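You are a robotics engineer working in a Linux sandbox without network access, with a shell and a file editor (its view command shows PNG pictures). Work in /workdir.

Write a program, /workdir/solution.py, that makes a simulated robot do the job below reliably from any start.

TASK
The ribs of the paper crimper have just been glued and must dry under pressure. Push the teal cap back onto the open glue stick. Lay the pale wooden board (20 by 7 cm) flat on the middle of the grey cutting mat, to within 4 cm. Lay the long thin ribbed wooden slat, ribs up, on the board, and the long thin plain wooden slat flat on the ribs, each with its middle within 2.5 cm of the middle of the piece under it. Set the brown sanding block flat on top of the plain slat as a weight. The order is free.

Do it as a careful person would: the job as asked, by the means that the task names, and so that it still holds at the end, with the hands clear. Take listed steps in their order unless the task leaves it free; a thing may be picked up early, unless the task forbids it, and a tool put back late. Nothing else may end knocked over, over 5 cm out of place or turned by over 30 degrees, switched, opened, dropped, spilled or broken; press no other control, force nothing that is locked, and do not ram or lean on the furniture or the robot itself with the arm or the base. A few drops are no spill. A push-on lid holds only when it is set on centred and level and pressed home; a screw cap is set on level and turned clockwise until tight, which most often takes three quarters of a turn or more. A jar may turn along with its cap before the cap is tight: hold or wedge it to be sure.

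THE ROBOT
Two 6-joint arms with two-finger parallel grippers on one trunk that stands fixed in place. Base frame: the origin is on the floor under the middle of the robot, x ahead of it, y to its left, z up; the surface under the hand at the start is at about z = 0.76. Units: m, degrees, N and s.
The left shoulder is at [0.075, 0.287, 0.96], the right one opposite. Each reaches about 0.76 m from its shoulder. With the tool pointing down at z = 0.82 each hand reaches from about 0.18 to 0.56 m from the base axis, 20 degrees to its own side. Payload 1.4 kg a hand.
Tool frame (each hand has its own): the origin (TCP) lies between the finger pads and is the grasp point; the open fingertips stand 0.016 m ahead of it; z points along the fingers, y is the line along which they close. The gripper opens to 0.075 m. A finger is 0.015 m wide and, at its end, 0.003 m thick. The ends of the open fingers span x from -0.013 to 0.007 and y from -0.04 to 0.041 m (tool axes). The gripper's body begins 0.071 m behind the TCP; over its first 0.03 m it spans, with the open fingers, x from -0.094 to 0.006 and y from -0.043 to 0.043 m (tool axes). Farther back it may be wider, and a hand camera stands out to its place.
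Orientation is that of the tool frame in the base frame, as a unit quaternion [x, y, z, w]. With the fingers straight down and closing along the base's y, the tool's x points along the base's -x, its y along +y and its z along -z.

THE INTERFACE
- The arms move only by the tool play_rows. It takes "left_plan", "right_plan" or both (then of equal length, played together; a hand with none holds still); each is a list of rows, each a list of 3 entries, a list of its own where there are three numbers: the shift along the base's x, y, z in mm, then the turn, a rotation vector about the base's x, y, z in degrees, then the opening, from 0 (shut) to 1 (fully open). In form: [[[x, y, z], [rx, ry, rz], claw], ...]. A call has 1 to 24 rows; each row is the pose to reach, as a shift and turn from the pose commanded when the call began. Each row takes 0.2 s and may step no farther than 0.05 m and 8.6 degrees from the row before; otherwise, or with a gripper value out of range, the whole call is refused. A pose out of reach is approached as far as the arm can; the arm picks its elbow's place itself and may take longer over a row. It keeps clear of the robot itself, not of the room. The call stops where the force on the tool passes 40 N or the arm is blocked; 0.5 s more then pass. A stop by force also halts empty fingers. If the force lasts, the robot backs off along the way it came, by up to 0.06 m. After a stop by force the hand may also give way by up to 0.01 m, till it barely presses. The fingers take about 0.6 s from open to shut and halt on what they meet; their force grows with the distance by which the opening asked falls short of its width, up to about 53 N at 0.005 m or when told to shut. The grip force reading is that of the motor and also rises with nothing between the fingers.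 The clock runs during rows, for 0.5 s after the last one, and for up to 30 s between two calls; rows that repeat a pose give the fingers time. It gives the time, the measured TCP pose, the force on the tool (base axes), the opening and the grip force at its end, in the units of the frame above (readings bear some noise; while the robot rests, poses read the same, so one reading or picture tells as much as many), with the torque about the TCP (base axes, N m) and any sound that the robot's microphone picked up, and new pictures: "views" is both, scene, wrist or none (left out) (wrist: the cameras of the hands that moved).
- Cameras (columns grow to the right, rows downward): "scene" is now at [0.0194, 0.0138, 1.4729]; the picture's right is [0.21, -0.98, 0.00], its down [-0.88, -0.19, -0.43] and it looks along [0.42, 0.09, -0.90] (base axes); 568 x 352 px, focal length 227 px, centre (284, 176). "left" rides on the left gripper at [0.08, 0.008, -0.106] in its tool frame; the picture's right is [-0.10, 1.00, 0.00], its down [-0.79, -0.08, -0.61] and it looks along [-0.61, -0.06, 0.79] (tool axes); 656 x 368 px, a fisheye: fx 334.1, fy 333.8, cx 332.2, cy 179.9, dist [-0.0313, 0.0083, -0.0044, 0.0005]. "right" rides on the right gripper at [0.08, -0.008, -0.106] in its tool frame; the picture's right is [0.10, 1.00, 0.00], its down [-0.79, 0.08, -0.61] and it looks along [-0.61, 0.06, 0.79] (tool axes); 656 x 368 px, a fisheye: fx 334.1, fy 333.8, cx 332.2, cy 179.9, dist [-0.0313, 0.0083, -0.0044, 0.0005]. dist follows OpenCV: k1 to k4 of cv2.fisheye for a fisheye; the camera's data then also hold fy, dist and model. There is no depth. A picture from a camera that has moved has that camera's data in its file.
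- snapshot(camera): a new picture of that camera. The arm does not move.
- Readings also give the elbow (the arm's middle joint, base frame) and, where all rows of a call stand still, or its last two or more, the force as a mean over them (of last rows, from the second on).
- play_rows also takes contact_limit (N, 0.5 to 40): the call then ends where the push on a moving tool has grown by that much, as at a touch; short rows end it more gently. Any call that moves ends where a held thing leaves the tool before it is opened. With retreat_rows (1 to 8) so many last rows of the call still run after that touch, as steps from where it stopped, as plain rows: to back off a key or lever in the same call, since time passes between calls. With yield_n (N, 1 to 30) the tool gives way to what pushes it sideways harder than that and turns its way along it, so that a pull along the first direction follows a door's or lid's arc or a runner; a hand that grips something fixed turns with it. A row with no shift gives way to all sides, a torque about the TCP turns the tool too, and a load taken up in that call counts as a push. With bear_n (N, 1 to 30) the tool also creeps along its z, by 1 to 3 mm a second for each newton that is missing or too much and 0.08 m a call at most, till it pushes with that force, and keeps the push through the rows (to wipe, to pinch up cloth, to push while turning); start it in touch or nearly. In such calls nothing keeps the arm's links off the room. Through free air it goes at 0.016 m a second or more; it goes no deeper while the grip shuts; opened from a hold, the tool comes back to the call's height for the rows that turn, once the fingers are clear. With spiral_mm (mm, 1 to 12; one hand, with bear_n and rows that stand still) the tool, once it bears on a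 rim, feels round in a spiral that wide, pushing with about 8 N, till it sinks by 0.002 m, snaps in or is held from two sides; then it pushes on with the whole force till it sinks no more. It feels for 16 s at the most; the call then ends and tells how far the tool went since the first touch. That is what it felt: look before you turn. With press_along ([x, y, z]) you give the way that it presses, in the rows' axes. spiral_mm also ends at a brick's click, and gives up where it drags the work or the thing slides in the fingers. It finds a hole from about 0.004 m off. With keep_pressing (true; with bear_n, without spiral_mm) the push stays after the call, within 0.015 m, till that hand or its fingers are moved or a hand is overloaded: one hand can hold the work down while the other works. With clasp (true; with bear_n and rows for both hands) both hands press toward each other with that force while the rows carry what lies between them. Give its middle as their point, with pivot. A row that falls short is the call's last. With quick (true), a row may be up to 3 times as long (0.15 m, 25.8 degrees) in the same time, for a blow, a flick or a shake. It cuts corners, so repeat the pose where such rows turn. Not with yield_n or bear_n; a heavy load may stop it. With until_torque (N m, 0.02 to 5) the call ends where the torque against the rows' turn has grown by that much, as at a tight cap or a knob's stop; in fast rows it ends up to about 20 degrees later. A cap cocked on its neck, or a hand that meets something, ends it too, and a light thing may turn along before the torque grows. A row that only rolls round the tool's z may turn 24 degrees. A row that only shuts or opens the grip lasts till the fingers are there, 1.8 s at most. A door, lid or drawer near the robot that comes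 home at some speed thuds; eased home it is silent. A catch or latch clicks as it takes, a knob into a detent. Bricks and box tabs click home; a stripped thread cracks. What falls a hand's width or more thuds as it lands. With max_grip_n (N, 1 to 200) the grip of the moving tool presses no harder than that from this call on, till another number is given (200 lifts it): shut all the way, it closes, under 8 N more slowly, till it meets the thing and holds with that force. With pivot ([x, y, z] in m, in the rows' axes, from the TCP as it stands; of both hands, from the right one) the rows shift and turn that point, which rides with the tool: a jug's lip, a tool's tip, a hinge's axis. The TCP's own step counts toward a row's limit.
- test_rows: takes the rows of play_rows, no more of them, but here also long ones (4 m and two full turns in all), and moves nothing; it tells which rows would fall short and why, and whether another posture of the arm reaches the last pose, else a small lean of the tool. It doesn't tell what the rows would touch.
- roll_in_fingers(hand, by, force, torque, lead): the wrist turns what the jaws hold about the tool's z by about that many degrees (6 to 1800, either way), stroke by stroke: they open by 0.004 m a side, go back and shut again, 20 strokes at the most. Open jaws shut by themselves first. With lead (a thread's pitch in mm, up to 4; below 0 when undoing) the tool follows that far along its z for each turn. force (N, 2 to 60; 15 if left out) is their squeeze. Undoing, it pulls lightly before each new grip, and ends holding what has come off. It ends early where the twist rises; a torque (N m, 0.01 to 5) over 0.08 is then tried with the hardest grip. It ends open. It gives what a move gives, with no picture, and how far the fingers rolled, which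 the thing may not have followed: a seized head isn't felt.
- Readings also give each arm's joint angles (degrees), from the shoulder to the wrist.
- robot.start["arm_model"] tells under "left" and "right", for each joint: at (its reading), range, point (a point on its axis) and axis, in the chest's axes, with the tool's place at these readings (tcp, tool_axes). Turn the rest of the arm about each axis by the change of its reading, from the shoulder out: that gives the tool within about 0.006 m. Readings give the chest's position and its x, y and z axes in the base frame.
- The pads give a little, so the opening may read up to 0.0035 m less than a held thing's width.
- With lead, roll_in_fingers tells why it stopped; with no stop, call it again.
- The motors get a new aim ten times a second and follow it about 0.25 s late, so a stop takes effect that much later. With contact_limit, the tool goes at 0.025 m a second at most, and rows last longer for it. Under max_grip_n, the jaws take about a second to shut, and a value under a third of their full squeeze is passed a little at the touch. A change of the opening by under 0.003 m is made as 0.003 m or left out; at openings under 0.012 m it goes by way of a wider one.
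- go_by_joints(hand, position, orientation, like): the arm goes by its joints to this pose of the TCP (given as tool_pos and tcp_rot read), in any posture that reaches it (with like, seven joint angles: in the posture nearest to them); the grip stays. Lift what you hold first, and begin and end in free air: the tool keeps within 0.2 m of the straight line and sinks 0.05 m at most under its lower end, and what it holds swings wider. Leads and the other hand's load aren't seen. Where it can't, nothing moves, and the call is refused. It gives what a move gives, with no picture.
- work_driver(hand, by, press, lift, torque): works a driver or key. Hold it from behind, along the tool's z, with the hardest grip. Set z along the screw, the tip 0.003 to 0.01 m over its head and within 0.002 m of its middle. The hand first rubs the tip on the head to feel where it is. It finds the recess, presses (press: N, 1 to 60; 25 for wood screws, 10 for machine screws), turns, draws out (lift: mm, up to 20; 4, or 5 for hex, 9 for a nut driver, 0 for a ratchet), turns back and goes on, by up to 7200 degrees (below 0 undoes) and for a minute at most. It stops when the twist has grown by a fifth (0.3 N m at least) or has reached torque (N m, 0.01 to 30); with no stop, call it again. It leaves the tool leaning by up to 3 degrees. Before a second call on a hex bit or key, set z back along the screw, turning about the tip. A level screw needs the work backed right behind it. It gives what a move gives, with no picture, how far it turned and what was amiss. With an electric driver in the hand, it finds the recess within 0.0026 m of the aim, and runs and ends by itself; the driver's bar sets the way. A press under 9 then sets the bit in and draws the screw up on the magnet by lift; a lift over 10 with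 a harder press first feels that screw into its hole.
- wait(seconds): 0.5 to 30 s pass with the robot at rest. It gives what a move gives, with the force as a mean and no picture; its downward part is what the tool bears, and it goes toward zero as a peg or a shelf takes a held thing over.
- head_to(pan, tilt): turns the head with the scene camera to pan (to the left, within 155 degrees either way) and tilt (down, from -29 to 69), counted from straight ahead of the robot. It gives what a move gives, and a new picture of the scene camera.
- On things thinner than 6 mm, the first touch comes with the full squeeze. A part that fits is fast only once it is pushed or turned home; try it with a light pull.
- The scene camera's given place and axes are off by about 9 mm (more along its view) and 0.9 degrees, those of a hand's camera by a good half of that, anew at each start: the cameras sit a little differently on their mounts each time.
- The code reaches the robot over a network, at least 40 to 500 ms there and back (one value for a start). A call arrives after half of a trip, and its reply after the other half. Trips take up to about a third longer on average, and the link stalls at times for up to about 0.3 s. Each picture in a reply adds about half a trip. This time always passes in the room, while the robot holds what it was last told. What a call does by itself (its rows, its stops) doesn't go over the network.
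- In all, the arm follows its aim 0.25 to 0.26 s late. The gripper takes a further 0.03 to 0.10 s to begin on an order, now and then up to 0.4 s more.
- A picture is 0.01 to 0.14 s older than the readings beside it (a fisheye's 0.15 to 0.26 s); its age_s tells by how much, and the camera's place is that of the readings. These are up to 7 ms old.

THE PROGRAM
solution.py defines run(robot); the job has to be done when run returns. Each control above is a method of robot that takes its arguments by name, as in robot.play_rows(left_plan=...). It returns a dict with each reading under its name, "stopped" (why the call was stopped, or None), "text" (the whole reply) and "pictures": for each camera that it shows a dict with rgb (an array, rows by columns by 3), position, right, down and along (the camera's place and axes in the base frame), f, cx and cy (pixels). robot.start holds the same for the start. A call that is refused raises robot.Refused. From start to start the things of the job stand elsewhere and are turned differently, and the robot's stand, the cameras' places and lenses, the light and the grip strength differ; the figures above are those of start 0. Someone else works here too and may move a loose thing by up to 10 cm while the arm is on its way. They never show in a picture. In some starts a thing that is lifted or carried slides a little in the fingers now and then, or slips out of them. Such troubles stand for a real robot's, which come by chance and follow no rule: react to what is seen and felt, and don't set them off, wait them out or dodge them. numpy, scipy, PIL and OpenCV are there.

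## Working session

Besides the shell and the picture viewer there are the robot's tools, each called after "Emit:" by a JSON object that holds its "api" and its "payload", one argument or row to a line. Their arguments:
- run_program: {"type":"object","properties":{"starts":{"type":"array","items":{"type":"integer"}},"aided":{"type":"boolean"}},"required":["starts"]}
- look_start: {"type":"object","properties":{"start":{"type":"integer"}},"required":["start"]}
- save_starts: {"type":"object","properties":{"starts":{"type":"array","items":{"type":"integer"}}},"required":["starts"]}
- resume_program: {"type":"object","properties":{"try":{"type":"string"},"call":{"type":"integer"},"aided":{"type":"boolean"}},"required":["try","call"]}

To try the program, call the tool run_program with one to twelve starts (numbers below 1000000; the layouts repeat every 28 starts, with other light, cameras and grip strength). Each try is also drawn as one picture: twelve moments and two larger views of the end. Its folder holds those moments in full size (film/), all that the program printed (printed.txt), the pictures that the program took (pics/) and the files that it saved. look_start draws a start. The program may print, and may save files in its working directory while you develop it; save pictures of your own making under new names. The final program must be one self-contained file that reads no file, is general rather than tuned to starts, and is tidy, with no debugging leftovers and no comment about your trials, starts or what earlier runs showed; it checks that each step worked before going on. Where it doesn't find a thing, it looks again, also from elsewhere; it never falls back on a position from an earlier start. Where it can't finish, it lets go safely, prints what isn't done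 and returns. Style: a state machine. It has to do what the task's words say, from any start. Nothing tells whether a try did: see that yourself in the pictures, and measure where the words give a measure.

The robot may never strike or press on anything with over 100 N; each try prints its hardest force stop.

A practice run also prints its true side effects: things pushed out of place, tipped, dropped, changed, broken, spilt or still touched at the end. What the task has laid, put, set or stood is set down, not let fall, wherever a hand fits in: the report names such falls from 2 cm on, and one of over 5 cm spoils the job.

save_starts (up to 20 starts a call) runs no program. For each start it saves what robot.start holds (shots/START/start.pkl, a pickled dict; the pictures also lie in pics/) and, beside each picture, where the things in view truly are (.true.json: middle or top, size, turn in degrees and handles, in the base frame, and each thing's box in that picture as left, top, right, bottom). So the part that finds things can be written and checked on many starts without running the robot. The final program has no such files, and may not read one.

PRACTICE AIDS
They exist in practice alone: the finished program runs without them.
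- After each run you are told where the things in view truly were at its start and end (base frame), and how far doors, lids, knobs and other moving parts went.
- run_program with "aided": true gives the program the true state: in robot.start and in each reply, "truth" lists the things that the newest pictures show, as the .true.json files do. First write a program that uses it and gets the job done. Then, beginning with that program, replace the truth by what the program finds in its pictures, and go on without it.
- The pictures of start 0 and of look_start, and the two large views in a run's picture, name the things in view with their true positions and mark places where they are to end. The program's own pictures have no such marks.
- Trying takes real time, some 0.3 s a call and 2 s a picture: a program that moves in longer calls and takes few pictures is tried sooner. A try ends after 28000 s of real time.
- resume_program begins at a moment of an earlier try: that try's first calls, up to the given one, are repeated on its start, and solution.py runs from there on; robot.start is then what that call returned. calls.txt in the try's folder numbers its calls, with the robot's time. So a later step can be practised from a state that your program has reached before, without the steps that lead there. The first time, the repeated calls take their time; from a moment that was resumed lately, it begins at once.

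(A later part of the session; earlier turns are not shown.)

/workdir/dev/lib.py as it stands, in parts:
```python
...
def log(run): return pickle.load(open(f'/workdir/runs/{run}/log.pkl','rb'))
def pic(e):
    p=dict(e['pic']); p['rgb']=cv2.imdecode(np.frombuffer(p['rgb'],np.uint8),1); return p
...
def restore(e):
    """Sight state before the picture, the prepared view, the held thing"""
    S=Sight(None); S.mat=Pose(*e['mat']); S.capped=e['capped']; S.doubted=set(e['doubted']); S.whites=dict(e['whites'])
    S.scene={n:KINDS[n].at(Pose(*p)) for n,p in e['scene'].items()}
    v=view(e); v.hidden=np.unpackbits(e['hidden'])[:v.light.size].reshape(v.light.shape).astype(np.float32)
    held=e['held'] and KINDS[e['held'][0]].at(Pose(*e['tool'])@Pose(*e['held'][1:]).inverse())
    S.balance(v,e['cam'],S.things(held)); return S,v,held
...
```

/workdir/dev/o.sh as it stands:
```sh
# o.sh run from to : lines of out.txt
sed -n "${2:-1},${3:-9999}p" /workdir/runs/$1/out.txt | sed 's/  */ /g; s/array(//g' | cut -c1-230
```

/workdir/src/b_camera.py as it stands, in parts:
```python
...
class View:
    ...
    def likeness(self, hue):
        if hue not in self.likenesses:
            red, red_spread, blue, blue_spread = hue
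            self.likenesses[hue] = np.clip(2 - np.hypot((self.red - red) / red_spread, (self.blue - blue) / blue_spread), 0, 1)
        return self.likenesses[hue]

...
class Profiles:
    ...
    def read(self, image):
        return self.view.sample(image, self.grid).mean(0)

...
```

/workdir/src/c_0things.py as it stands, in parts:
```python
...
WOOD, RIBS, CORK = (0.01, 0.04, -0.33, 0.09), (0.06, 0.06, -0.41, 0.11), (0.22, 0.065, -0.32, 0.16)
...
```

```bash
cd /workdir; cat src/g_0finding.py
```

```text
# ---------------------------------------------------------------- finding things

STICK_FOOT, RIB_PITCH = 0.0155, 0.0065
HUES = (WOOD, RIBS, CORK, TEAL, PURPLE)
ROUNDING = {CORK: 0.004, TEAL: 0.0006, PURPLE: 0.001}
# How far a held thing may be off: along the pads, across them and down, its swing and its turn.
FIRM_HOLD, LOOSE_HOLD = (0.0012, 0.0006, 0.0008, 0.6, 0.5), (0.003, 0.0006, 0.005, 3.0, 0.5)
LABEL = Thing("label", 0.025, 0.025, SEAT - STICK_FOOT, TEAL, pose=level_pose(0, 0, STICK_FOOT, 0))
GLUE = Thing("glue", 0.0176, 0.0176, TIP - NECK, PURPLE, pose=level_pose(0, 0, NECK, 0))
RIB = Thing("rib", 0.248, 0.0028, 0.001, RIBS)
RIB_BED = PLAIN.at(level_pose(0, 0, 0, 0))


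def coloured_parts(thing):
    """The parts of a thing that have one hue, in its own frame."""
    if thing.hue is RIBS:
        return [RIB_BED, *(RIB.at(level_pose(0, k * RIB_PITCH, RIB_BED.height, 0)) for k in (-1, 0, 1))]
    if thing.hue is PURPLE:
        return [LABEL, GLUE]
    if thing.name == STICK.name:
        return [replace(LABEL, height=thing.height - STICK_FOOT)]
    return [thing.at(level_pose(0, 0, 0, 0))]


def outline(thing, eye):
    """Marks on the edges that show from the eye, in the thing's frame: points, tangents, weights, hues."""
    marks = []
    for part in coloured_parts(thing):
        rounding = ROUNDING.get(part.hue, 0.0)
        corners = part.pose.apply(part.corners * [*(1 - rounding / part.half), 0] + rounding * Z)
        sides, up = np.roll(corners, -1, 0) - corners, (part.height - 2 * rounding) * Z
        facing = (np.cross(sides, Z) * (eye - corners)).sum(1) > 0
        top_glares = part.hue is TEAL and part is not LABEL and eye[2] - part.top < 0.55 * norm(eye[:2])
        edges = []
        for corner, side, faces, faced in zip(corners, sides, facing, np.roll(facing, 1)):
            between_ribs = part.hue is RIBS and side[0] != 0 and abs(corner[1]) < RIB_PITCH
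            if faces and part.height > 0.004:
                edges.append((corner, side, 0.45 if part.hue is WOOD else 1))
            if part.hue in (WOOD, RIBS) or not (faces or top_glares or part is LABEL):
                edges.append((corner + up, side, 0.45 if between_ribs else 1))
            if faces and top_glares:
                edges.append((corner + up + side, -side, 1))
            if faces != faced and part.height > 0.015:
                edges.append((corner + up * faces, -up if faces else up, 1))
        for start, edge, weight in edges:
            count = max(1, round(norm(edge) / (0.008 if norm(edge) > 0.15 else 0.004)))
            points = start + edge * (np.arange(count)[:, None] + 0.5) / count
            points += rounding * unit(np.cross(points - eye, edge))
            marks += [(point, unit(edge), weight, HUES.index(part.hue)) for point in points
                      if part is not RIB_BED or abs(point[0]) > RIB.length / 2]
    return tuple(np.array(column) for column in zip(*marks))


def in_plain_view(view, points, others):
    """Which points show, and not from so far and low that nothing can be made out."""
    eye = view.pose.p
    plain = view.shows(view.project(points)) & (norm(points - eye) < 0.17 + 1.4 * (eye[2] - MAT_TOP))
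    plain[plain] = ~covered(eye, points[plain], others, 0.003)
    return plain


def edge_response(view, scan, hue):
    """How well each place on the scan lines fits an edge with this hue on its inner side."""
    if hue is RIBS:
        return np.sqrt(np.maximum(-scan.rise(scan.read(view.red)), 0) / 0.018)
    likeness = scan.read(view.likeness(hue))
    outside = 0 if hue is WOOD else scan.at(likeness, 4)
    gate = np.clip((scan.at(likeness, -4) - outside) / 0.3, 0, 1)
    contrasts = scan.read(view.contrasts)
    level = np.percentile(contrasts[..., 0], 75, axis=1, keepdims=True) + 30
    return np.sqrt(gate * norm(scan.rise(contrasts)) / level / 0.06)


def fit_thing(view, thing, pose_at, spreads, others):
    """Fits a thing's outline; pose_at gives its pose for a state whose numbers have these spreads."""
    eye = view.pose.p

    def marks_at(x, radius):
        pose = pose_at(x)
        local, tangents, weights, hues = outline(thing, pose.inverse().apply(eye))
        points, tangents = pose.apply(local), tangents @ pose.R.T
        _, normals, scale = image_normals(view, points, tangents, unit(np.cross(points - eye, tangents)))
        blends_in = covered(eye, 2 * points - eye, [other for other in others if other.hue is thing.hue is WOOD], 0.002)
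        usable = in_plain_view(view, points, others) & ((weights > 0.5) | (scale > 0.8))
        weights = np.where(blends_in, 0.45, weights)

        def respond(scan):
            return sum((hues[usable, None] == k) * edge_response(view, scan, HUES[k]) for k in np.unique(hues[usable]))

        return Marks(lambda y: view.project(pose_at(y).apply(local[usable])), normals[usable], respond, weights[usable])

    return fit_edges(view, marks_at, np.diag(np.square(spreads)), 1e-2 * np.array(spreads))


def slid(thing, x):
    """A lying thing's pose after a shift along and across itself and a turn."""
    return thing.pose @ level_pose(x[0], x[1], 0, x[2])


def fit_lying(view, thing, others, spread=0.004):
    if thing.hue is RIBS and view.grain(thing.pose.p) > 0.0026:
        thing = replace(thing, hue=WOOD)
    turn_spread = 1e-3 if thing.round else np.degrees(spread / (thing.length / 2))
    return fit_thing(view, thing, lambda x: slid(thing, x), (spread * (2 if thing.slat else 1), spread, turn_spread), others)


def fit_held(view, thing, tool, grasp, others):
    """The tool's pose in the frame of the thing that it holds, which may have slid or swung between the pads."""
    ahead = unit(np.cross(tool.R[:, 1], Z))
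    pads = Pose(tool.apply(PAD_MIDDLE), np.array([ahead, tool.R[:, 1], np.cross(ahead, tool.R[:, 1])]).T)
    held = pads.inverse() @ tool @ grasp.inverse()

    def fitted(spreads, sunk=0.0, swung=0.0):
        def pose_at(x):
            return pads @ Pose(x[:3] - sunk * Z, from_rotvec([0, x[3] + swung, x[4]])) @ held

        fit = fit_thing(view, thing, pose_at, spreads, others)
        return fit, pose_at(fit.x).inverse() @ tool

    best, found = fitted(FIRM_HOLD)
    if best.share < 0.95:
        least = best.support + best.bonus + 0.1 * best.agreeing + 6
        sinkings = np.arange(0, min(thing.height, 0.025), 0.011)
        swings = (0,) if thing.round else (0, -9, 9, -18, 18, -28, 28) if thing.slat else (0, -8, 8)
        for fit, slipped in (fitted(LOOSE_HOLD, *slip) for slip in combinations(sinkings, swings)):
            risen = (tool @ slipped.inverse()).p[2] - (pads @ held).p[2]
            if fit.support + fit.bonus > least and risen < 0.003:
                best, found, least = fit, slipped, fit.support + fit.bonus
    return found if best.support + best.bonus > 0 else grasp


def has_its_hue(view, thing, others):
    """Whether what shows of a flat thing's top has the right colour; the ribs make a slat browner."""
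    points = thing.pose.apply(combinations(np.linspace(-0.75, 0.75, 21), np.linspace(-0.5, 0.5, 5), [1]) * [*thing.half, thing.height])
    pixels = view.project(points[in_plain_view(view, points, others)])
    if thing.round or len(pixels) < 15:
        return True
    if not thing.slat:
        return view.sample(view.likeness(thing.hue), pixels).mean() > 0.5
    brown = view.sample(view.red - 0.2 * (view.blue - WOOD[2]), pixels).mean()
    return (brown > np.interp(view.grain(thing.pose.p), (0.0015, 0.003), (0.045, 0.02))) == (thing.hue is RIBS)


def stands_out(colours, size):
    """How clearly each pixel differs from its surroundings; a lamp's glare on the table does not."""
    around = cv2.medianBlur(colours.astype(np.uint8), size).astype(np.float32)
    return np.clip(norm(colours - around) / (norm(around) + 30) / 0.05, 0, 1)


def candidates(view, guess, reach, turns, others, step=0.003):
    """The likeliest places of a thing at the guess's height, within reach and so many degrees of it."""
    half = guess.length / 2 + 0.018
    layers = [(part.hue, part.bottom + part.height * share) for part in coloured_parts(guess) for share in (0.3, 0.6, 0.9)]
    margins = np.array([half, min(half, guess.width / 2 + 0.018 + half * np.sin(np.radians(turns)))])
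    evidence = 0
    for hue, height in layers if guess.round else [(guess.hue, 0.7 * guess.height)]:
        points = plane_grid(guess.pose.shifted(height * Z), *(reach + margins), step)
        pixels = view.project(points)
        likeness = view.sample(view.likeness(hue), pixels)
        if guess.slat:
            likeness *= stands_out(view.sample(view.rgb, pixels), 1 + 2 * round(1.5 * guess.width / step))
        evidence = evidence + (likeness - np.float32(0.3)) * in_plain_view(view, points, others)
    if evidence.max() < 0.15:
        return []
    scores, yaws = [], [0] if guess.round else np.arange(-turns, turns, np.degrees(0.008 / half))
    spots = plane_grid(level_pose(0, 0, 0, 0), *margins, step)
    for yaw in yaws:
        gap = guess.at(level_pose(0, 0, 0, yaw)).gap(spots)
        inside, around = gap < -(0.005 if guess.round else 0.002), (gap > 0.004) & (gap < 0.016)
        template = inside / inside.sum() - (0.3 if guess.round else 0.7) * around / around.sum()
        scores.append(cv2.matchTemplate(evidence, template.astype(np.float32), cv2.TM_CCORR))
    scores, turned = np.max(scores, 0), np.argmax(scores, 0)
    rows, columns = np.array(template.shape) // 2
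    places, found = points[rows:-rows, columns:-columns], []
    while len(found) < 4 and scores.max() > 0.15:
        best = np.unravel_index(scores.argmax(), scores.shape)
        found.append(guess.at(level_pose(*places[best][:2], guess.bottom, guess.pose.yaw + yaws[turned[best]])))
        scores[replace(found[-1], length=guess.length * (2 if guess.slat else 1)).gap(places) < 0.008] = -np.inf
    return found
```

```bash
cd /workdir; sh dev/o.sh 022_start63 38 66; cat runs/022_start63/printed.txt | head -8; cat dev/show.py dev/v_held.py dev/t_held.py dev/lib.py
```

```text
 look 26 r carry 366/366 j0.8 *ribbed[-2.4 0.1 -1.8 0.5 2. ] op18.3 
 look 27 r set_d 358/360 j0.2 *ribbed[-2.4 -0.1 -1.5 0.2 2. ] op18.3 
 touch [-0.5 -0.5 1. ] aim depth -10.2 F [-0.7 -0.6 3.5]
 look 28 r relea 384/390 j0.6 *ribbed[-2. -0. 0.5 -0.1 0. ] 
 look 29 r relea 414/419 j1.2 *ribbed[-2.1 0. 0.5 -0.1 0. ] 
 placed (target-true) [-2. 0.4 0.5 -0. 0. ]
== plain slat left tilt 20 lean 0 off -19 cost 0.4 [0.327 0.073 0.76 ] -135 -> [0.522 0.004 0.779] 170 65s t=285 call 136
 look 30 l appro 300/302 j2.0 *plain [-0.6 0. -0.5 -0. 0. ] 
 look 31 l appro 273/274 j1.0 *plain [-0.5 0.1 -0.5 -0.2 0. ] 
 touch [0.6 0.5 0.6] aim depth -8.5 F [ 0.5 -1.4 6.1]
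 look 32 l grasp 210/210 j1.1 *plain [-0.9 0.4 -0.2 -0.2 0. ] op18.3 
 look 33 l carry 207/210 j1.5 *plain [-0.4 -0.7 -1.9 0.1 0. ] op18.3 
 look 34 l carry 291/293 j1.5 *plain [ -8.3 -0.6 -13.2 1.1 0. ] op18.3 
!! carry Trouble('the plain slat has swung in the fingers') call 157
 touch [ 0.4 0.1 -7.4] aim depth -16.5 F [-2.3 2. 4.2]
 look 35 s surve *plain [-0.5 0.1 -0.5 0.8 0. ] 
== plain slat left tilt 20 lean 0 off -19 cost 0.4 [0.327 0.073 0.76 ] -135 -> [0.523 0.004 0.779] 170 38s t=378 call 171
 look 36 l appro 306/308 j0.7 *plain [ 0.1 0.4 -0.5 0.5 0. ] 
 look 37 l appro 273/276 j0.8 *plain [ 0.5 0.6 -0.5 0.3 0. ] 
 touch [ 0.1 -0. 0.8] aim depth -8.4 F [-0.9 -0.4 5.1]
 look 38 l grasp 214/214 j0.4 *plain [-0. 0.5 -0.2 0.4 0. ] op18.3 
 look 39 l carry 220/221 j1.4 *plain [ 0.4 -0.6 -0.3 -0.6 0. ] op18.3 
 look 40 l carry 289/289 j1.3 *plain [ 0.2 0. -1.3 -0.3 0. ] op18.3 
 look 41 l carry 304/304 j0.7 *plain [-4.4 -1.1 -6.2 0.8 0. ] op18.3 ['ribbed slat']
!! carry Trouble('the plain slat has swung in the fingers') call 198
!! recover Trouble('there is no way to carry the plain slat') call 199
!! recover Trouble('there is no way to carry the plain slat') call 200
!! recover Trouble('there is no way to carry the plain slat') call 201
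!! recover Trouble('there is no way to carry the plain slat') call 202
CARRY: the plain slat has swung in the fingers
CARRY: the plain slat has swung in the fingers
RECOVER: there is no way to carry the plain slat
RECOVER: there is no way to carry the plain slat
RECOVER: there is no way to carry the plain slat
RECOVER: there is no way to carry the plain slat
RECOVER: there is no way to carry the plain slat
RECOVER: there is no way to carry the plain slat
import sys,pickle,cv2,numpy as np
# show.py cols scale crop(x0,y0,x1,y1|-) run:idx,idx ...
cols=int(sys.argv[1]); sc=float(sys.argv[2]); ims=[]
for spec in sys.argv[4:]:
  run,idx=spec.split(':'); L=pickle.load(open(f'/workdir/runs/{run}/log.pkl','rb'))
  for k in idx.split(','):
    e=L[int(k)]; im=cv2.imdecode(np.frombuffer(e['pic']['rgb'],np.uint8),1)
    big=np.zeros((368,656,3),np.uint8); big[:im.shape[0],:im.shape[1]]=im; im=big
    if sys.argv[3]!='-': x0,y0,x1,y1=map(int,sys.argv[3].split(',')); im=im[y0:y1,x0:x1]
    im=cv2.resize(im,None,fx=sc,fy=sc,interpolation=cv2.INTER_CUBIC if sc>1 else cv2.INTER_AREA); cv2.putText(im,f'{run[9:]}:{k} {e["tag"]}',(4,14),0,.5,(255,0,0),1); ims.append(im)
while len(ims)%cols: ims.append(ims[0]*0)
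cv2.imwrite('/tmp/m.png',np.vstack([np.hstack(ims[i:i+cols]) for i in range(0,len(ims),cols)])[...,::-1])
exec(open('/workdir/dev/lib.py').read())
ims=[]
for spec in sys.argv[1:]:
  run,ks=spec.split(':'); L=log(run)
  for k in map(int,ks.split(',')):
    e=L[k]; S,v,held=restore(e); p,_=truth_of(held.name,e); p=Pose(p.p-(.089 if held.name==STICK.name else held.height)/2*Z,p.R)
    im=big(e,1); im=cv2.resize(im,None,fx=2,fy=2,interpolation=cv2.INTER_CUBIC); px=v.project(p.apply(outline(held,p.inverse().apply(v.pose.p))[0])); dots(im,px[v.shows(px)],(255,0,0),2); ims.append(im[:600,400:950])
save(ims,len(ims))
exec(open('/workdir/dev/lib.py').read())
import os; V=os.environ.get('V'); n=0; E=[]; t0=time.time()
_ft=fit_thing; FITS=[]
def fit_thing(*a):
    f=_ft(*a); FITS.append(f); return f
for r in sys.argv[1:]:
  run=r.rstrip('/').split('/')[-1]; L=log(run)
  for k,e in enumerate(L):
    if not e['held'] or not e['T']: continue
    S,v,held=restore(e); tool=v.pose@Pose(*e['mount']).inverse(); g0=Pose(*e['held'][1:]); FITS.clear()
    if L[k-1]['held'] and not e.get('exact'): g0=g
    g=fit_held(v,held,tool,g0,[t for t in S.things() if t.name!=held.name])
    er=[err_of(held.at(tool@x.inverse()),e) for x in(g0,g)]; tl=[np.degrees(np.arccos(min(1,(tool@x.inverse()).R[2,2]))) for x in (g0,g)]
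    E.append(np.r_[er[1][:3],tl[1]-er[1][4]])
    if (abs(er[0][:3])>3.5).any() or (abs(E[-1])>[3,2,3,3]).any(): print(run[4:],k,held.name[:6],er[0][:3].round(1),'%.0f'%tl[0],'->',er[1][:3].round(1),'%.0f'%tl[1],'true',er[1][4],' '.join(f'{f.agreeing}/{f.expected}+{f.bonus}' for f in FITS))
print(len(E),np.percentile(abs(np.array(E)),[50,90,100],axis=0).round(1).tolist(),'%.0fs'%(time.time()-t0))
import sys,json,pickle,time,glob
exec(''.join(open(f).read() for f in sorted(glob.glob('/workdir/src/[a-g]_*.py'))))
np.set_printoptions(precision=3,suppress=True,linewidth=200)
NAMES={'scrap board':BOARD,'three-rib crimper slat':RIBBED,'spare slat':PLAIN,'sanding block':BLOCK,'glue stick':STICK,'glue stick cap':CAP}
def log(run): return pickle.load(open(f'/workdir/runs/{run}/log.pkl','rb'))
def pic(e):
    p=dict(e['pic']); p['rgb']=cv2.imdecode(np.frombuffer(p['rgb'],np.uint8),1); return p
def view(e):
    v=View(pic(e))
    if 'pose' in e: v.pose=Pose(*e['pose'])
    return v
def true_mat(e):
    t=e['T']['cutting mat']; return level_pose(*t['centre'][:2],MAT_TOP,t['yaw'])
def true_scene(e):
    out={}
    for n,th in NAMES.items():
        if n in e['T']:
            t=e['T'][n]; z=t['centre'][2]-(.089 if th is STICK else th.height)/2
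            out[th.name]=th.at(level_pose(*t['centre'][:2],z,t['yaw']))
    return out
def dots(im,px,col,sc):
    for p in px.reshape(-1,2):
        if np.all(abs(p)<3000): cv2.circle(im,tuple(int(round(c)) for c in (p+.5)*sc*4-2),3,col,-1,cv2.LINE_AA,2)
def big(e,sc): return cv2.resize(pic(e)['rgb'],None,fx=sc,fy=sc,interpolation=cv2.INTER_CUBIC)
def save(ims,cols,path='/tmp/m.png'):
    h=max(i.shape[0] for i in ims); w=max(i.shape[1] for i in ims)
    ims=[cv2.copyMakeBorder(i,0,h-i.shape[0],0,w-i.shape[1],0) for i in ims]
    while len(ims)%cols: ims.append(ims[0]*0)
    cv2.imwrite(path,np.vstack([np.hstack(ims[i:i+cols]) for i in range(0,len(ims),cols)])[...,::-1])
def restore(e):
    """Sight state before the picture, the prepared view, the held thing"""
    S=Sight(None); S.mat=Pose(*e['mat']); S.capped=e['capped']; S.doubted=set(e['doubted']); S.whites=dict(e['whites'])
    S.scene={n:KINDS[n].at(Pose(*p)) for n,p in e['scene'].items()}
    v=view(e); v.hidden=np.unpackbits(e['hidden'])[:v.light.size].reshape(v.light.shape).astype(np.float32)
    held=e['held'] and KINDS[e['held'][0]].at(Pose(*e['tool'])@Pose(*e['held'][1:]).inverse())
    S.balance(v,e['cam'],S.things(held)); return S,v,held
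def truth_of(name,e):
    k=next(k for k,v in NAMES.items() if v.name==name); mat=Pose(*e['mat']); t=e['T'][k]; tm=true_mat(e)
    return mat@level_pose(0,0,0,round((tm.yaw-mat.yaw)/180)*180)@tm.inverse()@level_pose(*t['centre'],t['yaw']),t.get('tilt',0)
def err_of(th,e):
    p,tilt=truth_of(th.name,e); c=th.pose.apply([0,0,(.089 if th.name==STICK.name else th.height)/2])
    return np.r_[(c-p.p)@(np.eye(3) if th.round else p.R)*1e3,0 if th.round else wrap(th.pose.yaw-p.yaw,180),tilt]
```

View /workdir/runs/022_start63/film.png

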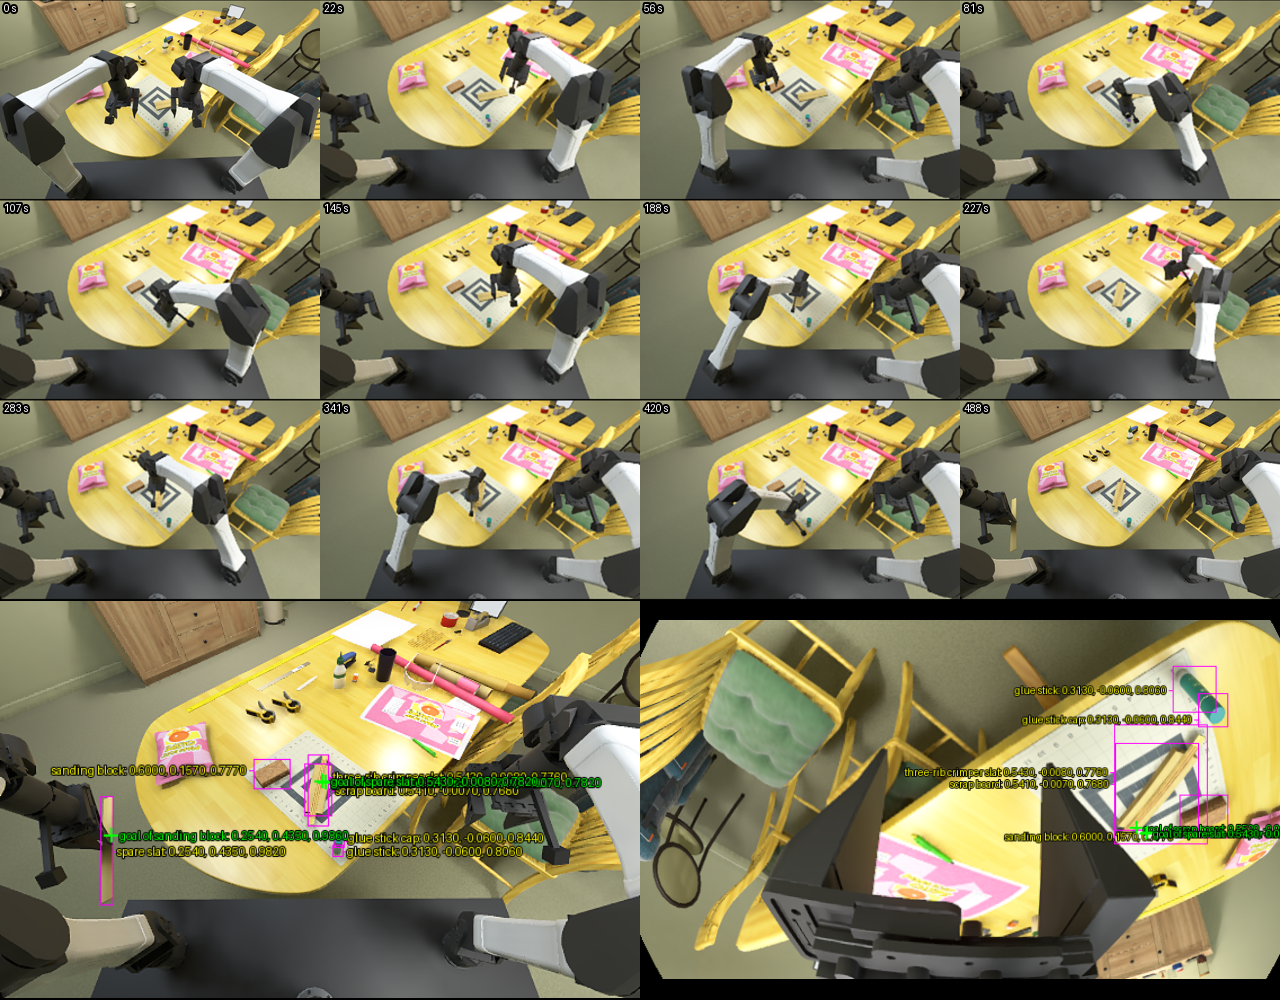

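```bash
cd /workdir; python3 dev/show.py 2 1 - 022_start63:33,34,40,41; python3 dev/t_held.py 022_start63
```

```text
start63 22 ribbed [-4.1 -0.2  0.7] 1 -> [-4.2 -0.6  1.1] 1 true 1.0 32/39+92 35/42+88 31/38+86 32/41+90 30/38+85 8/43+39 5/30+12 2/58+14
start63 23 ribbed [-3.9  0.4 -3.4] 0 -> [-3.2  0.6 -2.9] 1 true 3.0 32/39+89 34/38+88 32/38+87 31/38+90 32/38+85 9/42+19 7/36+44 3/56+15
start63 24 ribbed [-4.   0.3 -2.5] 0 -> [-3.5  0.3 -2.2] 0 true 2.0 35/40+95 35/41+94 36/40+96 38/42+95 35/41+89 6/39+42 7/29+19 3/53+16
start63 25 ribbed [-4.3  0.  -2.2] 0 -> [-3.7  0.  -2. ] 0 true 2.0 35/41+96 38/41+94 34/39+95 37/41+96 31/41+89 12/44+23 5/40+15 4/31+4
start63 34 plain  [-0.3 -0.5 -1.4] 1 -> [ -8.3  -0.6 -13.2] 30 true 0.0 9/29+6 8/28+4 5/18+4 7/29+3 4/13+0 7/28+4 4/11+0 12/23+5
start63 41 plain  [ 0.6 -0.4 -0.6] 0 -> [-4.4 -1.1 -6.2] 28 true 0.0 0/17+16 0/17+16 0/8+12 0/8+11 0/4+6 0/0+5 0/1+4 5/9+5
22 [[0.8, 0.4, 0.6, 0.3], [4.1, 0.7, 2.8, 2.4], [8.3, 1.1, 13.2, 29.9]] 15s
```

View /tmp/m.png

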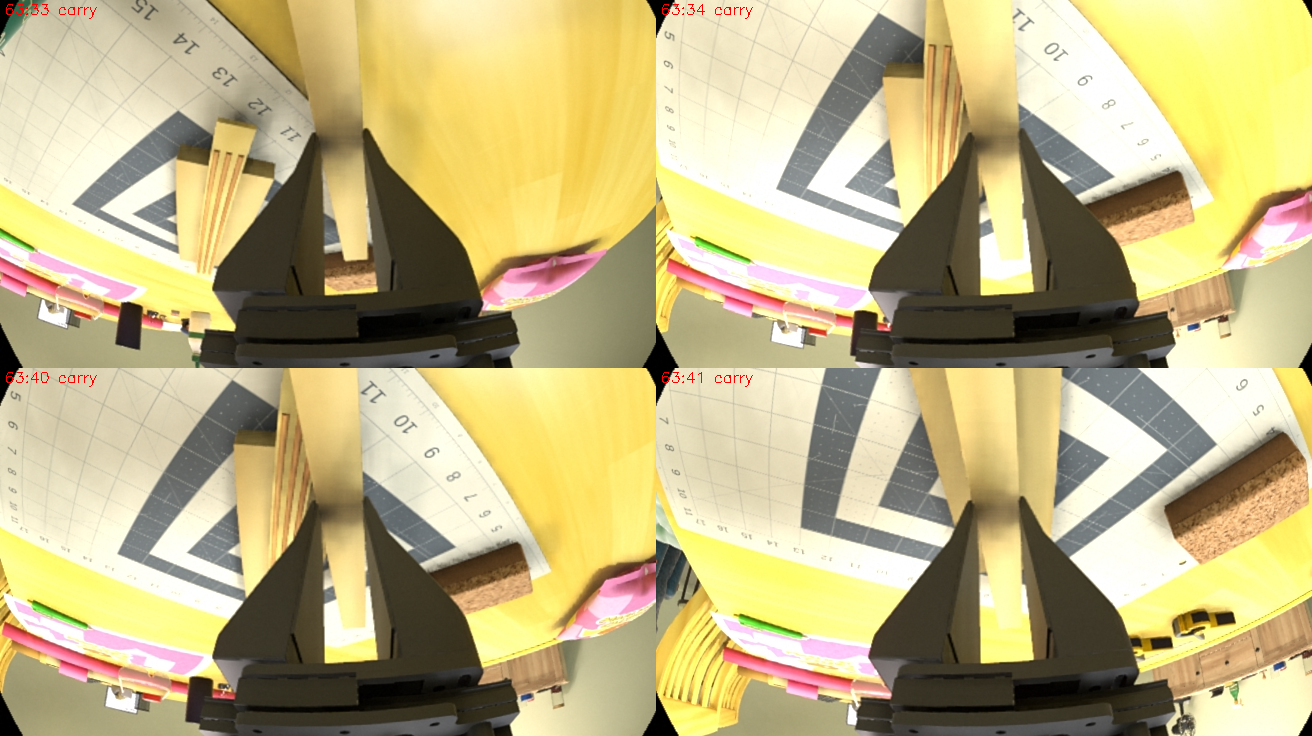

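```bash
cd /workdir; cat src/b_camera.py; sed -n '/def mat_white/,/^$/p' src/c_mat.py
```

```text
# ---------------------------------------------------------------- pictures

class View:
    """One picture with its lens and its camera's pose."""

    def __init__(self, picture):
        axes = np.array([picture["right"], picture["down"], picture["along"]]).T
        self.pose = Pose(np.array(picture["position"], float), Rotation.from_matrix(axes).as_matrix())
        self.focal = np.array([picture["f"], picture.get("fy", picture["f"])], float)
        self.centre = np.array([picture["cx"], picture["cy"]], float) - 0.5
        self.fisheye = picture.get("dist")
        self.close = self.fisheye is not None
        self.rgb = cv2.GaussianBlur(np.asarray(picture["rgb"], np.float32), (0, 0), 0.6)
        red, green, blue = cv2.split(self.rgb)
        self.light = (red + green + blue) / 3
        self.yellow = (red + green - 2 * blue) / (red + green + 20)
        self.hidden = np.zeros(self.light.shape, np.float32)

    def balance(self, white):
        """Reckons the pixels' hues against the colour in which the mat's ground appears."""
        red, green, blue = cv2.split(self.rgb * (white.mean() / white).astype(np.float32) + 8)
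        self.blue = np.log(blue / green)
        self.red = np.maximum(np.log(red / green) + 0.27 * self.blue, -0.4)
        self.contrasts = cv2.merge([self.light, 2.0 * (red - green), 1.5 * (blue - green)])
        self.likenesses = {}

    def likeness(self, hue):
        if hue not in self.likenesses:
            red, red_spread, blue, blue_spread = hue
            self.likenesses[hue] = np.clip(2 - np.hypot((self.red - red) / red_spread, (self.blue - blue) / blue_spread), 0, 1)
        return self.likenesses[hue]

    def _distort(self, angle):
        k, square = self.fisheye, angle * angle
        return 1 + square * (k[0] + square * (k[1] + square * (k[2] + square * k[3])))

    def project(self, points, pose=None):
        pose = pose or self.pose
        local = (np.asarray(points) - pose.p) @ pose.R
        if self.fisheye is None:
            return local[..., :2] / np.maximum(local[..., 2:], 1e-3) * self.focal + self.centre
        radius = np.hypot(local[..., 0], local[..., 1]) + 1e-12
        angle = np.minimum(np.arctan2(radius, local[..., 2]), 1.6)
        return local[..., :2] * (angle * self._distort(angle) / radius)[..., None] * self.focal + self.centre

    def rays(self, pixels):
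        flat = (np.asarray(pixels, float) - self.centre) / self.focal
        if self.fisheye is None:
            return unit(np.concatenate([flat, np.ones_like(flat[..., :1])], -1)) @ self.pose.R.T
        radius = np.linalg.norm(flat, axis=-1, keepdims=True) + 1e-12
        angle = radius
        for _ in range(5):
            angle = radius / self._distort(angle)
        return np.concatenate([flat * np.sin(angle) / radius, np.cos(angle)], -1) @ self.pose.R.T

    def grain(self, point):
        """Metres that a pixel spans at this point."""
        return norm(point - self.pose.p) / self.focal[0]

    def faces(self, point):
        """Whether this is a hand's picture with the point well away from its sides."""
        return self.close and abs(self.project(point)[0] - self.centre[0]) < 0.5 * self.focal[0]

    def at_height(self, pixels, z):
        """Where the pixels' rays meet a level plane."""
        rays = self.rays(pixels)
        return self.pose.p + rays * ((z - self.pose.p[2]) / np.minimum(rays[..., 2:], -1e-3))

    def sample(self, image, pixels, outside=0.0):
        shape = pixels.shape[:-1]
        count = int(np.prod(shape))
        grid = np.zeros((max(1, -(-count // 1024)) * 1024, 2), np.float32)
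        grid[:count] = pixels.reshape(-1, 2)
        values = cv2.remap(image, grid.reshape(-1, 1024, 2), None, cv2.INTER_LINEAR,
                           borderMode=cv2.BORDER_CONSTANT, borderValue=(outside,) * 4)
        return values.reshape((-1,) + image.shape[2:])[:count].reshape(shape + image.shape[2:])

    def shows(self, pixels):
        return self.sample(self.hidden, pixels, outside=1.0) < 0.01

    def hide(self, outline, margin):
        """Marks the convex hull of these pixels as covered."""
        hull = cv2.convexHull(np.clip(outline, -3000, 3000).round().astype(np.int32))
        cv2.fillConvexPoly(self.hidden, hull, 1.0)
        cv2.polylines(self.hidden, [hull], True, 1.0, 2 * margin)


def plane_grid(frame, half_x, half_y, step):
    """Points of a frame's xy plane; columns run along its x, rows along its y."""
    xs, ys = (step * np.arange(-round(half / step), round(half / step) + 1) for half in (half_x, half_y))
    x, y = np.meshgrid(xs, ys)
    return frame.apply(np.stack([x, y, np.zeros_like(x)], -1))


def image_normals(view, points, tangents, outward, pose=None):
    """Pixels of points on an edge, its normals in the picture, and pixels per mm along them."""
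    pixels = view.project(points, pose)
    along = unit(view.project(points + 1e-3 * tangents, pose) - pixels)
    normals = np.stack([-along[:, 1], along[:, 0]], 1)
    scale = ((view.project(points + 1e-3 * outward, pose) - pixels) * normals).sum(1)
    return pixels, normals * np.where(scale < 0, -1, 1)[:, None], abs(scale)


class Profiles:
    """Short scan lines across expected edges."""

    STEP = 0.5
    SPAN = 4

    def __init__(self, view, pixels, normals, radius):
        self.view = view
        offsets = np.arange(-radius - self.SPAN * self.STEP, radius + (self.SPAN + 0.5) * self.STEP, self.STEP)
        self.offsets = offsets[self.SPAN:-self.SPAN]
        line = pixels[:, None] + offsets[:, None] * normals[:, None]
        sideways = np.stack([-normals[:, 1], normals[:, 0]], 1)[:, None]
        self.grid = np.stack([line + k * sideways for k in (-1.5, 0, 1.5)])
        shown = view.shows(line)
        self.shown = self.at(shown, -4) & self.at(shown, 0) & self.at(shown, 4)

    def read(self, image):
        return self.view.sample(image, self.grid).mean(0)

    def at(self, values, shift):
        return values[:, self.SPAN + shift:values.shape[1] - self.SPAN + shift]

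    def rise(self, values):
        return (self.at(values, 4) + self.at(values, 2) - self.at(values, -2) - self.at(values, -4)) / 2

    def dip(self, values):
        return np.minimum(self.at(values, 4), self.at(values, -4)) - self.at(values, 0)

    def peaks(self, response):
        """Whether each line has a peak, and how far along it that lies."""
        response = np.where(self.shown, response, 0)
        best = np.clip(response.argmax(1), 1, response.shape[1] - 2)
        before, top, after = (response[np.arange(len(best)), best + k] for k in (-1, 0, 1))
        found = (top > 1) & (top >= np.maximum(before, after)) & (np.minimum(before, after) > 0)
        fine = np.clip((before - after) / (2 * np.minimum(before - 2 * top + after, -1e-6)), -0.5, 0.5)
        return found, self.offsets[best] + self.STEP * fine


@dataclass
class Marks:
    """Points on the edges that a picture should show."""

    pixels: callable      # from the state that is fitted
    normals: np.ndarray
    respond: callable     # from Profiles; 1 is the least response that counts
    weights: np.ndarray   # marks of less than half weight need not be found


@dataclass
class Fit:
    x: np.ndarray
    information: np.ndarray
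    agreeing: int = 0
    expected: int = 0
    bonus: int = 0

    @property
    def share(self):
        return self.agreeing / max(self.expected, 1)

    @property
    def support(self):
        """Marks for it less marks against it."""
        return 2 * self.agreeing - self.expected


def best_step(scan, response, slope, prior, radius):
    """The step of the state that puts most marks on edges, by a random search that narrows."""
    gain = np.where(scan.shown, np.clip(response - 0.5, 0, 1.5), 0.4)
    random, steps, width = np.random.default_rng(0), np.zeros((1, len(prior))), radius / 2
    while width > 0.7:
        size = 1 + 2 * round(width * 0.4 / scan.STEP)
        soft = uniform_filter1d(maximum_filter1d(gain, size, axis=1), size, axis=1)
        spread = np.linalg.cholesky(np.linalg.inv(prior / 2 + slope.T @ slope / len(slope) / width ** 2))
        tried = steps[:, None] + random.normal(size=(len(steps), 2000 // len(steps), len(prior))) @ spread.T
        steps = np.r_[steps, tried.reshape(-1, len(prior))]
        columns = np.rint((steps @ slope.T - scan.offsets[0]) / scan.STEP).astype(int)
        scores = np.where((columns >= 0) & (columns < soft.shape[1]), soft[np.arange(len(slope)), columns % soft.shape[1]], 0.2)
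        scores = scores.sum(1) - len(slope) * 0.004 * ((steps @ prior) * steps).sum(1)
        steps, width = steps[np.argsort(-scores)[:16]], width / 1.7
    return steps[0]


def fit_edges(view, marks_at, covariance, steps, start=None, noise=1.5):
    """Finds the state, likely within `covariance` of zero, at which the marks lie on the picture's edges."""
    prior = np.linalg.inv(covariance)
    x = np.zeros(len(prior)) if start is None else start
    for radius in (None, 4, 3, 2):
        marks = marks_at(x, radius)
        if len(marks.weights) < 6:
            return Fit(x, np.zeros_like(prior))
        pixels, slope = jacobian(marks.pixels, x, steps)
        slope = (slope * marks.normals[..., None]).sum(1)
        if radius is None:
            reach = np.clip(3.5 * np.sqrt(((slope @ covariance) * slope).sum(1)).mean(), 5, 40).round()
            scan = Profiles(view, pixels, marks.normals, 1.3 * reach // 1)
            x = x + best_step(scan, marks.respond(scan), slope, prior, reach)
            continue
        scan = Profiles(view, pixels, marks.normals, radius)
        found, offsets = scan.peaks(marks.respond(scan))
        miss = -offsets
        for cut in np.maximum(radius * np.array([1.0, 0.7, 0.5]), 1.3):
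            weight = found * marks.weights * np.clip(1 - (miss / cut) ** 2, 0, 1) ** 2 / noise ** 2
            information = slope.T @ (slope * weight[:, None])
            step = -np.linalg.solve(information + prior, slope.T @ (weight * miss) + prior @ x)
            x, miss = x + step, miss + slope @ step
    counted, hit = (marks.weights >= 0.5) & scan.shown[:, len(scan.offsets) // 2], found & (abs(miss) < 1.5)
    return Fit(x, information, int((counted & hit).sum()), int(counted.sum()), int((hit & ~counted).sum()))


def mat_white(view, mat, things):
    """The colour in which the mat's ground appears; None if too little of it shows."""
    points = mat.apply(MARK_POINTS[MARK_KINDS == GRID_LINE] + [0.008, 0.008, 0])
    pixels = view.project(points)
    colours = view.sample(view.rgb, pixels)
    bare = view.shows(pixels) & ~covered(view.pose.p, points, things, 0.01) & (view.sample(view.yellow, pixels) < 0.25)
    colours = colours[bare & (colours.max(1) < 250)]
    return np.median(colours, 0) if len(colours) > 25 else None
```

```bash
cd /workdir; cat > /tmp/a.py <<'E'
exec(open('/workdir/dev/lib.py').read())
L=log('022_start63')
for k in (32,33,34,39,40,41):
    e=L[k]; S,v,held=restore(e)
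    print(k,S.whites['left'])
    for (x,y) in ((330,20),(330,60),(335,100),(345,180),(350,230)):
        print('   ',x,y,v.rgb[y,x],pic(e)['rgb'][y,x],'red %.3f blue %.3f like %.2f'%(v.red[y,x],v.blue[y,x],v.likeness(WOOD)[y,x]))
E
python3 /tmp/a.py
```

```text
32 [240.694 234.847 206.897]
    330 20 [197.888 169.865  99.78 ] [198 170 100] red 0.019 blue -0.382 like 1.00
    330 60 [196.378 167.488  98.404] [197 168  99] red 0.025 blue -0.382 like 1.00
    335 100 [183.526 156.083  93.076] [184 156  93] red 0.032 blue -0.367 like 1.00
    345 180 [243.573 217.648 142.429] [244 218 143] red 0.008 blue -0.285 like 1.00
    350 230 [254.421 234.282 156.564] [254 234 156] red -0.016 blue -0.266 like 1.00
33 [236.854 229.418 201.661]
    330 20 [226.975 199.008 127.945] [227 199 128] red 0.015 blue -0.298 like 1.00
    330 60 [206.552 179.799 111.967] [207 180 112] red 0.014 blue -0.327 like 1.00
    335 100 [174.959 150.545  92.956] [174 150  92] red 0.023 blue -0.331 like 1.00
    345 180 [216.555 191.829 123.941] [217 192 124] red 0.007 blue -0.293 like 1.00
    350 230 [254.025 228.854 153.886] [254 229 154] red 0.001 blue -0.257 like 1.00
34 [236.426 226.744 194.025]
    330 20 [254.803 250.413 161.441] [255 251 162] red -0.097 blue -0.273 like 0.00
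    330 60 [254.999 235.665 148.971] [255 236 149] red -0.043 blue -0.291 like 0.61
    335 100 [207.46  180.544 110.315] [207 180 110] red 0.007 blue -0.319 like 1.00
    345 180 [254.803 236.954 154.256] [255 237 155] red -0.041 blue -0.263 like 0.52
    350 230 [255.    254.998 186.828] [255 255 187] red -0.081 blue -0.150 like 0.00
39 [224.878 214.069 187.147]
    330 20 [237.569 207.458 130.366] [237 207 130] red -0.002 blue -0.315 like 1.00
    330 60 [216.666 186.976 114.524] [217 187 115] red 0.003 blue -0.338 like 1.00
    335 100 [195.453 167.733 102.619] [195 167 102] red 0.008 blue -0.337 like 1.00
    345 180 [238.997 213.189 138.329] [239 214 139] red -0.014 blue -0.285 like 1.00
    350 230 [254.752 244.03  164.746] [255 244 165] red -0.073 blue -0.249 like 0.00
40 [223.219 215.384 186.078]
    330 20 [250.846 221.454 141.259] [250 221 141] red 0.007 blue -0.291 like 1.00
    330 60 [239.586 209.862 131.555] [240 210 132] red 0.010 blue -0.307 like 1.00
    335 100 [185.396 160.648  97.618] [185 160  97] red 0.013 blue -0.331 like 1.00
    345 180 [236.391 209.141 135.559] [236 209 135] red 0.009 blue -0.275 like 1.00
    350 230 [254.393 245.282 164.145] [254 245 164] red -0.066 blue -0.246 like 0.00
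41 [228.263 218.502 184.92 ]
    330 20 [254.282 228.314 143.31 ] [254 228 143] red -0.016 blue -0.287 like 1.00
    330 60 [240.526 213.417 131.392] [240 213 131] red -0.009 blue -0.304 like 1.00
    335 100 [206.15  182.007 111.005] [206 182 111] red -0.006 blue -0.311 like 1.00
    345 180 [254.992 231.684 151.819] [255 232 152] red -0.016 blue -0.246 like 0.86
    350 230 [254.198 253.726 179.165] [254 253 179] red -0.088 blue -0.175 like 0.00
```

```bash
cd /workdir; grep '^==\|^!!' runs/022_start64/out.txt | head -12; tail -25 runs/022_start64/out.txt | head -8 | cut -c1-200; echo; grep -n '^==\|^!!\|HEARD' runs/022_start62/out.txt | cut -c1-200; cat dev/t_plan.py dev/plan_all.sh
```

```text
== cap left tilt 20 lean 0 off -4 cost 0.3 [ 0.314 -0.022  0.762] -46 -> [ 0.485 -0.005  0.832] -45 30s t=44 call 12
== glue stick right tilt 25 lean 0 off -1 cost 0.5 [ 0.484 -0.004  0.762] -46 -> [ 0.575 -0.111  0.762] -46 326s t=119 call 56
== sanding block left tilt 20 lean 0 off -4 cost 0.9 [0.557 0.081 0.762] 3 -> [0.53  0.132 0.762] -1 35s t=225 call 94
== board right tilt 20 lean 0 off -4 cost 0.3 [ 0.455 -0.116  0.762] -27 -> [0.499 0.016 0.762] 10 5s t=290 call 126
== ribbed slat right tilt 30 lean 0 off -65 cost 1.3 [ 0.658 -0.188  0.76 ] -133 -> [0.498 0.016 0.774] -170 10s t=356 call 162
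== plain slat left tilt 14 lean 0 off -18 cost 0.2 [0.295 0.092 0.76 ] -136 -> [0.499 0.017 0.779] -170 9s t=428 call 202
== sanding block left tilt 20 lean 0 off -4 cost 0.2 [0.529 0.131 0.762] -1 -> [0.5   0.016 0.782] 9 1s t=505 call 240
!! decide Trouble('there is no way to move the glue stick') call 274
!! decide Trouble('there is no way to move the glue stick') call 277
!! decide Trouble('there is no way to move the glue stick') call 278
!! decide Trouble('there is no way to move the glue stick') call 279
!! decide Trouble('there is no way to move the glue stick') call 280
   look 64 s surve  *sandin[ 0.1 -0.6  0.  -0.6  0. ] 
!! decide Trouble('there is no way to move the glue stick') call 279
   look 65 s surve  *sandin[ 0.1 -0.6  0.  -0.6  0. ] 
!! decide Trouble('there is no way to move the glue stick') call 280
   look 66 s surve  *sandin[ 0.1 -0.6  0.  -0.6  0. ] 
!! decide Trouble('there is no way to move the glue stick') call 281
   look 67 s surve  *sandin[ 0.1 -0.6  0.  -0.6  0. ] 
!! decide Trouble('there is no way to move the glue stick') call 282

4:== cap right tilt 20 lean 0 off -2 cost 1.5 [ 0.303 -0.134  0.762] -45 -> [ 0.322 -0.083  0.832] -90 24s t=44 call 11
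8:!! grasp Trouble('the glue stick has been moved') call 32
16:== cap right tilt 20 lean 0 off -2 cost 1.4 [ 0.303 -0.133  0.762] -45 -> [ 0.323 -0.083  0.832] -90 37s t=152 call 48
28:   HEARD/STOP press_cap snap None 259.3 [array([ 0. , -0.9,  0.1]), array([-1.7, -1.9,  9.4])] [0.0749, 0.0245]
33:== board right tilt 8 lean 0 off 46 cost 1.6 [ 0.465 -0.244  0.762] -107 -> [ 0.477 -0.104  0.762] -50 133s t=275 call 106
36:== board right tilt 8 lean 0 off 46 cost 1.6 [ 0.465 -0.245  0.762] -107 -> [ 0.477 -0.104  0.762] -50 149s t=308 call 109
47:== ribbed slat right tilt 14 lean 0 off -18 cost 0.1 [ 0.583 -0.332  0.76 ] 45 -> [ 0.477 -0.104  0.774] -50 43s t=389 call 140
61:== plain slat right tilt 14 lean 0 off -3 cost 0.2 [0.374 0.068 0.76 ] 45 -> [ 0.477 -0.105  0.779] 130 28s t=470 call 179
77:== sanding block right tilt 25 lean 0 off -5 cost 0.4 [ 0.569 -0.052  0.762] 40 -> [ 0.478 -0.106  0.782] -50 1s t=568 call 225
81:== sanding block right tilt 30 lean 0 off -6 cost 0.9 [ 0.634 -0.118  0.762] 40 -> [ 0.477 -0.105  0.782] -50 3s t=587 call 233
85:   HEARD/STOP carry None stopped in row 10 (right hand): the held thing left the tool; the commanded pose is now the measured one 622.7 [array([-0.1,  0.6, -0.2]), array([-8.6, -4.3,  0.2])] [0.074
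86:!! carry Trouble('the right arm was stopped: stopped in row 10 (right hand): the held thing left the tool; the commanded pose is now the measured one') call 250
88:== sanding block right tilt 25 lean 0 off -5 cost 0.4 [ 0.588 -0.071  0.762] 17 -> [ 0.477 -0.105  0.782] -50 1s t=638 call 256
import sys,json,pickle,time,glob
exec(''.join(open(f).read() for f in sorted(glob.glob('/workdir/src/[a-f]_*.py'))))
np.set_printoptions(precision=3,suppress=True,linewidth=200)
NAMES={'scrap board':BOARD,'three-rib crimper slat':RIBBED,'spare slat':PLAIN,'sanding block':BLOCK,'glue stick':STICK,'glue stick cap':CAP}
def load(s):
    st=pickle.load(open(f'/workdir/shots/{s}/start.pkl','rb')); T={}
    for c in ['scene','left','right']:
        for t in json.load(open(f'/workdir/shots/{s}/pics/000_{c}.true.json'))['things']:
            if 'centre' in t and 'size' in t: T[t['name']]=t
    mat=level_pose(*T['cutting mat']['centre'][:2],MAT_TOP,T['cutting mat']['yaw'])
    scene={th.name:th.at(level_pose(*T[n]['centre'][:2],T[n]['foot_top_z'][0],T[n]['yaw'])) for n,th in NAMES.items()}
    return st,mat,scene
def desc(t):
    a=tool_angles(t.grasp.R); off=t.grasp.p[0]*np.cos(np.radians(a[0]))
    return f'{t.thing.name[:7]}:{t.arm.name[0]} t{a[1]:.0f} l{a[2]:.0f} o{off*1e3:.0f} c{t.cost:.1f}'
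def carry(t,scene,mat):
    r,c=whole_route(t,scene.values(),mat); d=drawing_out(t,scene.values())
    return (' d%s'%(d[:2]*1e3).round() if d.any() else '')+' h%.0f'%(((r@t.grasp.inverse()).p[:,2].max()-MAT_TOP)*1e3)
if __name__=='__main__':
  for s in map(int,sys.argv[1:] or range(28)):
    st,mat,scene=load(s); arms=[Arm(n,st) for n in('left','right')]; t0=time.time(); out=[]
    ts=capping_transfers(arms,scene['cap'],scene['glue stick'],list(scene.values())); t=easiest(ts,scene.values(),mat); out.append(desc(t) if t else 'CAPFAIL'); scene.pop('cap')
    home=scene['glue stick'].pose.p
    board,stick=plan_layout(arms,mat,scene,0,home); out.append(f'[yaw {board.yaw:.0f} off {apart(board,mat)*1e3:.0f} {time.time()-t0:.0f}s]')
    def do(ts,tag=''):
        t=easiest(ts,scene.values(),mat)
        if not t: out.append('FAIL'+tag+str(len(ts))); return
        out.append(tag+desc(t)+carry(t,scene,mat)); scene[t.thing.name]=t.thing.at(t.target)
    if stick is not scene['glue stick']: do(Picks(arms,scene['glue stick'],scene.values()).to(stick.pose,scene.values()),'*')
    for th in STACK[:0:-1]:
        if lane(board).gap_to(scene[th.name])<0: do(parking_transfers(arms,mat,scene[th.name],list(scene.values()),board),'*park ')
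    for placed in stack_on(board):
        ts=Picks(arms,scene[placed.name],scene.values()).to(placed.pose,scene.values())
        if not ts:
            do(parking_transfers(arms,mat,scene[placed.name],list(scene.values()),board),'*stage ')
            ts=Picks(arms,scene[placed.name],scene.values()).to(placed.pose,scene.values())
        do(ts)
    print(s,' | '.join(out),f'{time.time()-t0:.0f}s',flush=True)
cd /workdir; (OMP_NUM_THREADS=1 python3 dev/t_plan.py $(seq 0 2 27) > /tmp/p0.txt & OMP_NUM_THREADS=1 python3 dev/t_plan.py $(seq 1 2 27) > /tmp/p1.txt; wait); sort -n /tmp/p0.txt /tmp/p1.txt | sed 's/ l-\?0 / /g; s/cap:[^|]*| //; s/ribbed :/R:/g; s/plain s:/P:/g; s/sanding:/S:/g; s/board:/B:/g; s/ c[0-9.]*//g'
```

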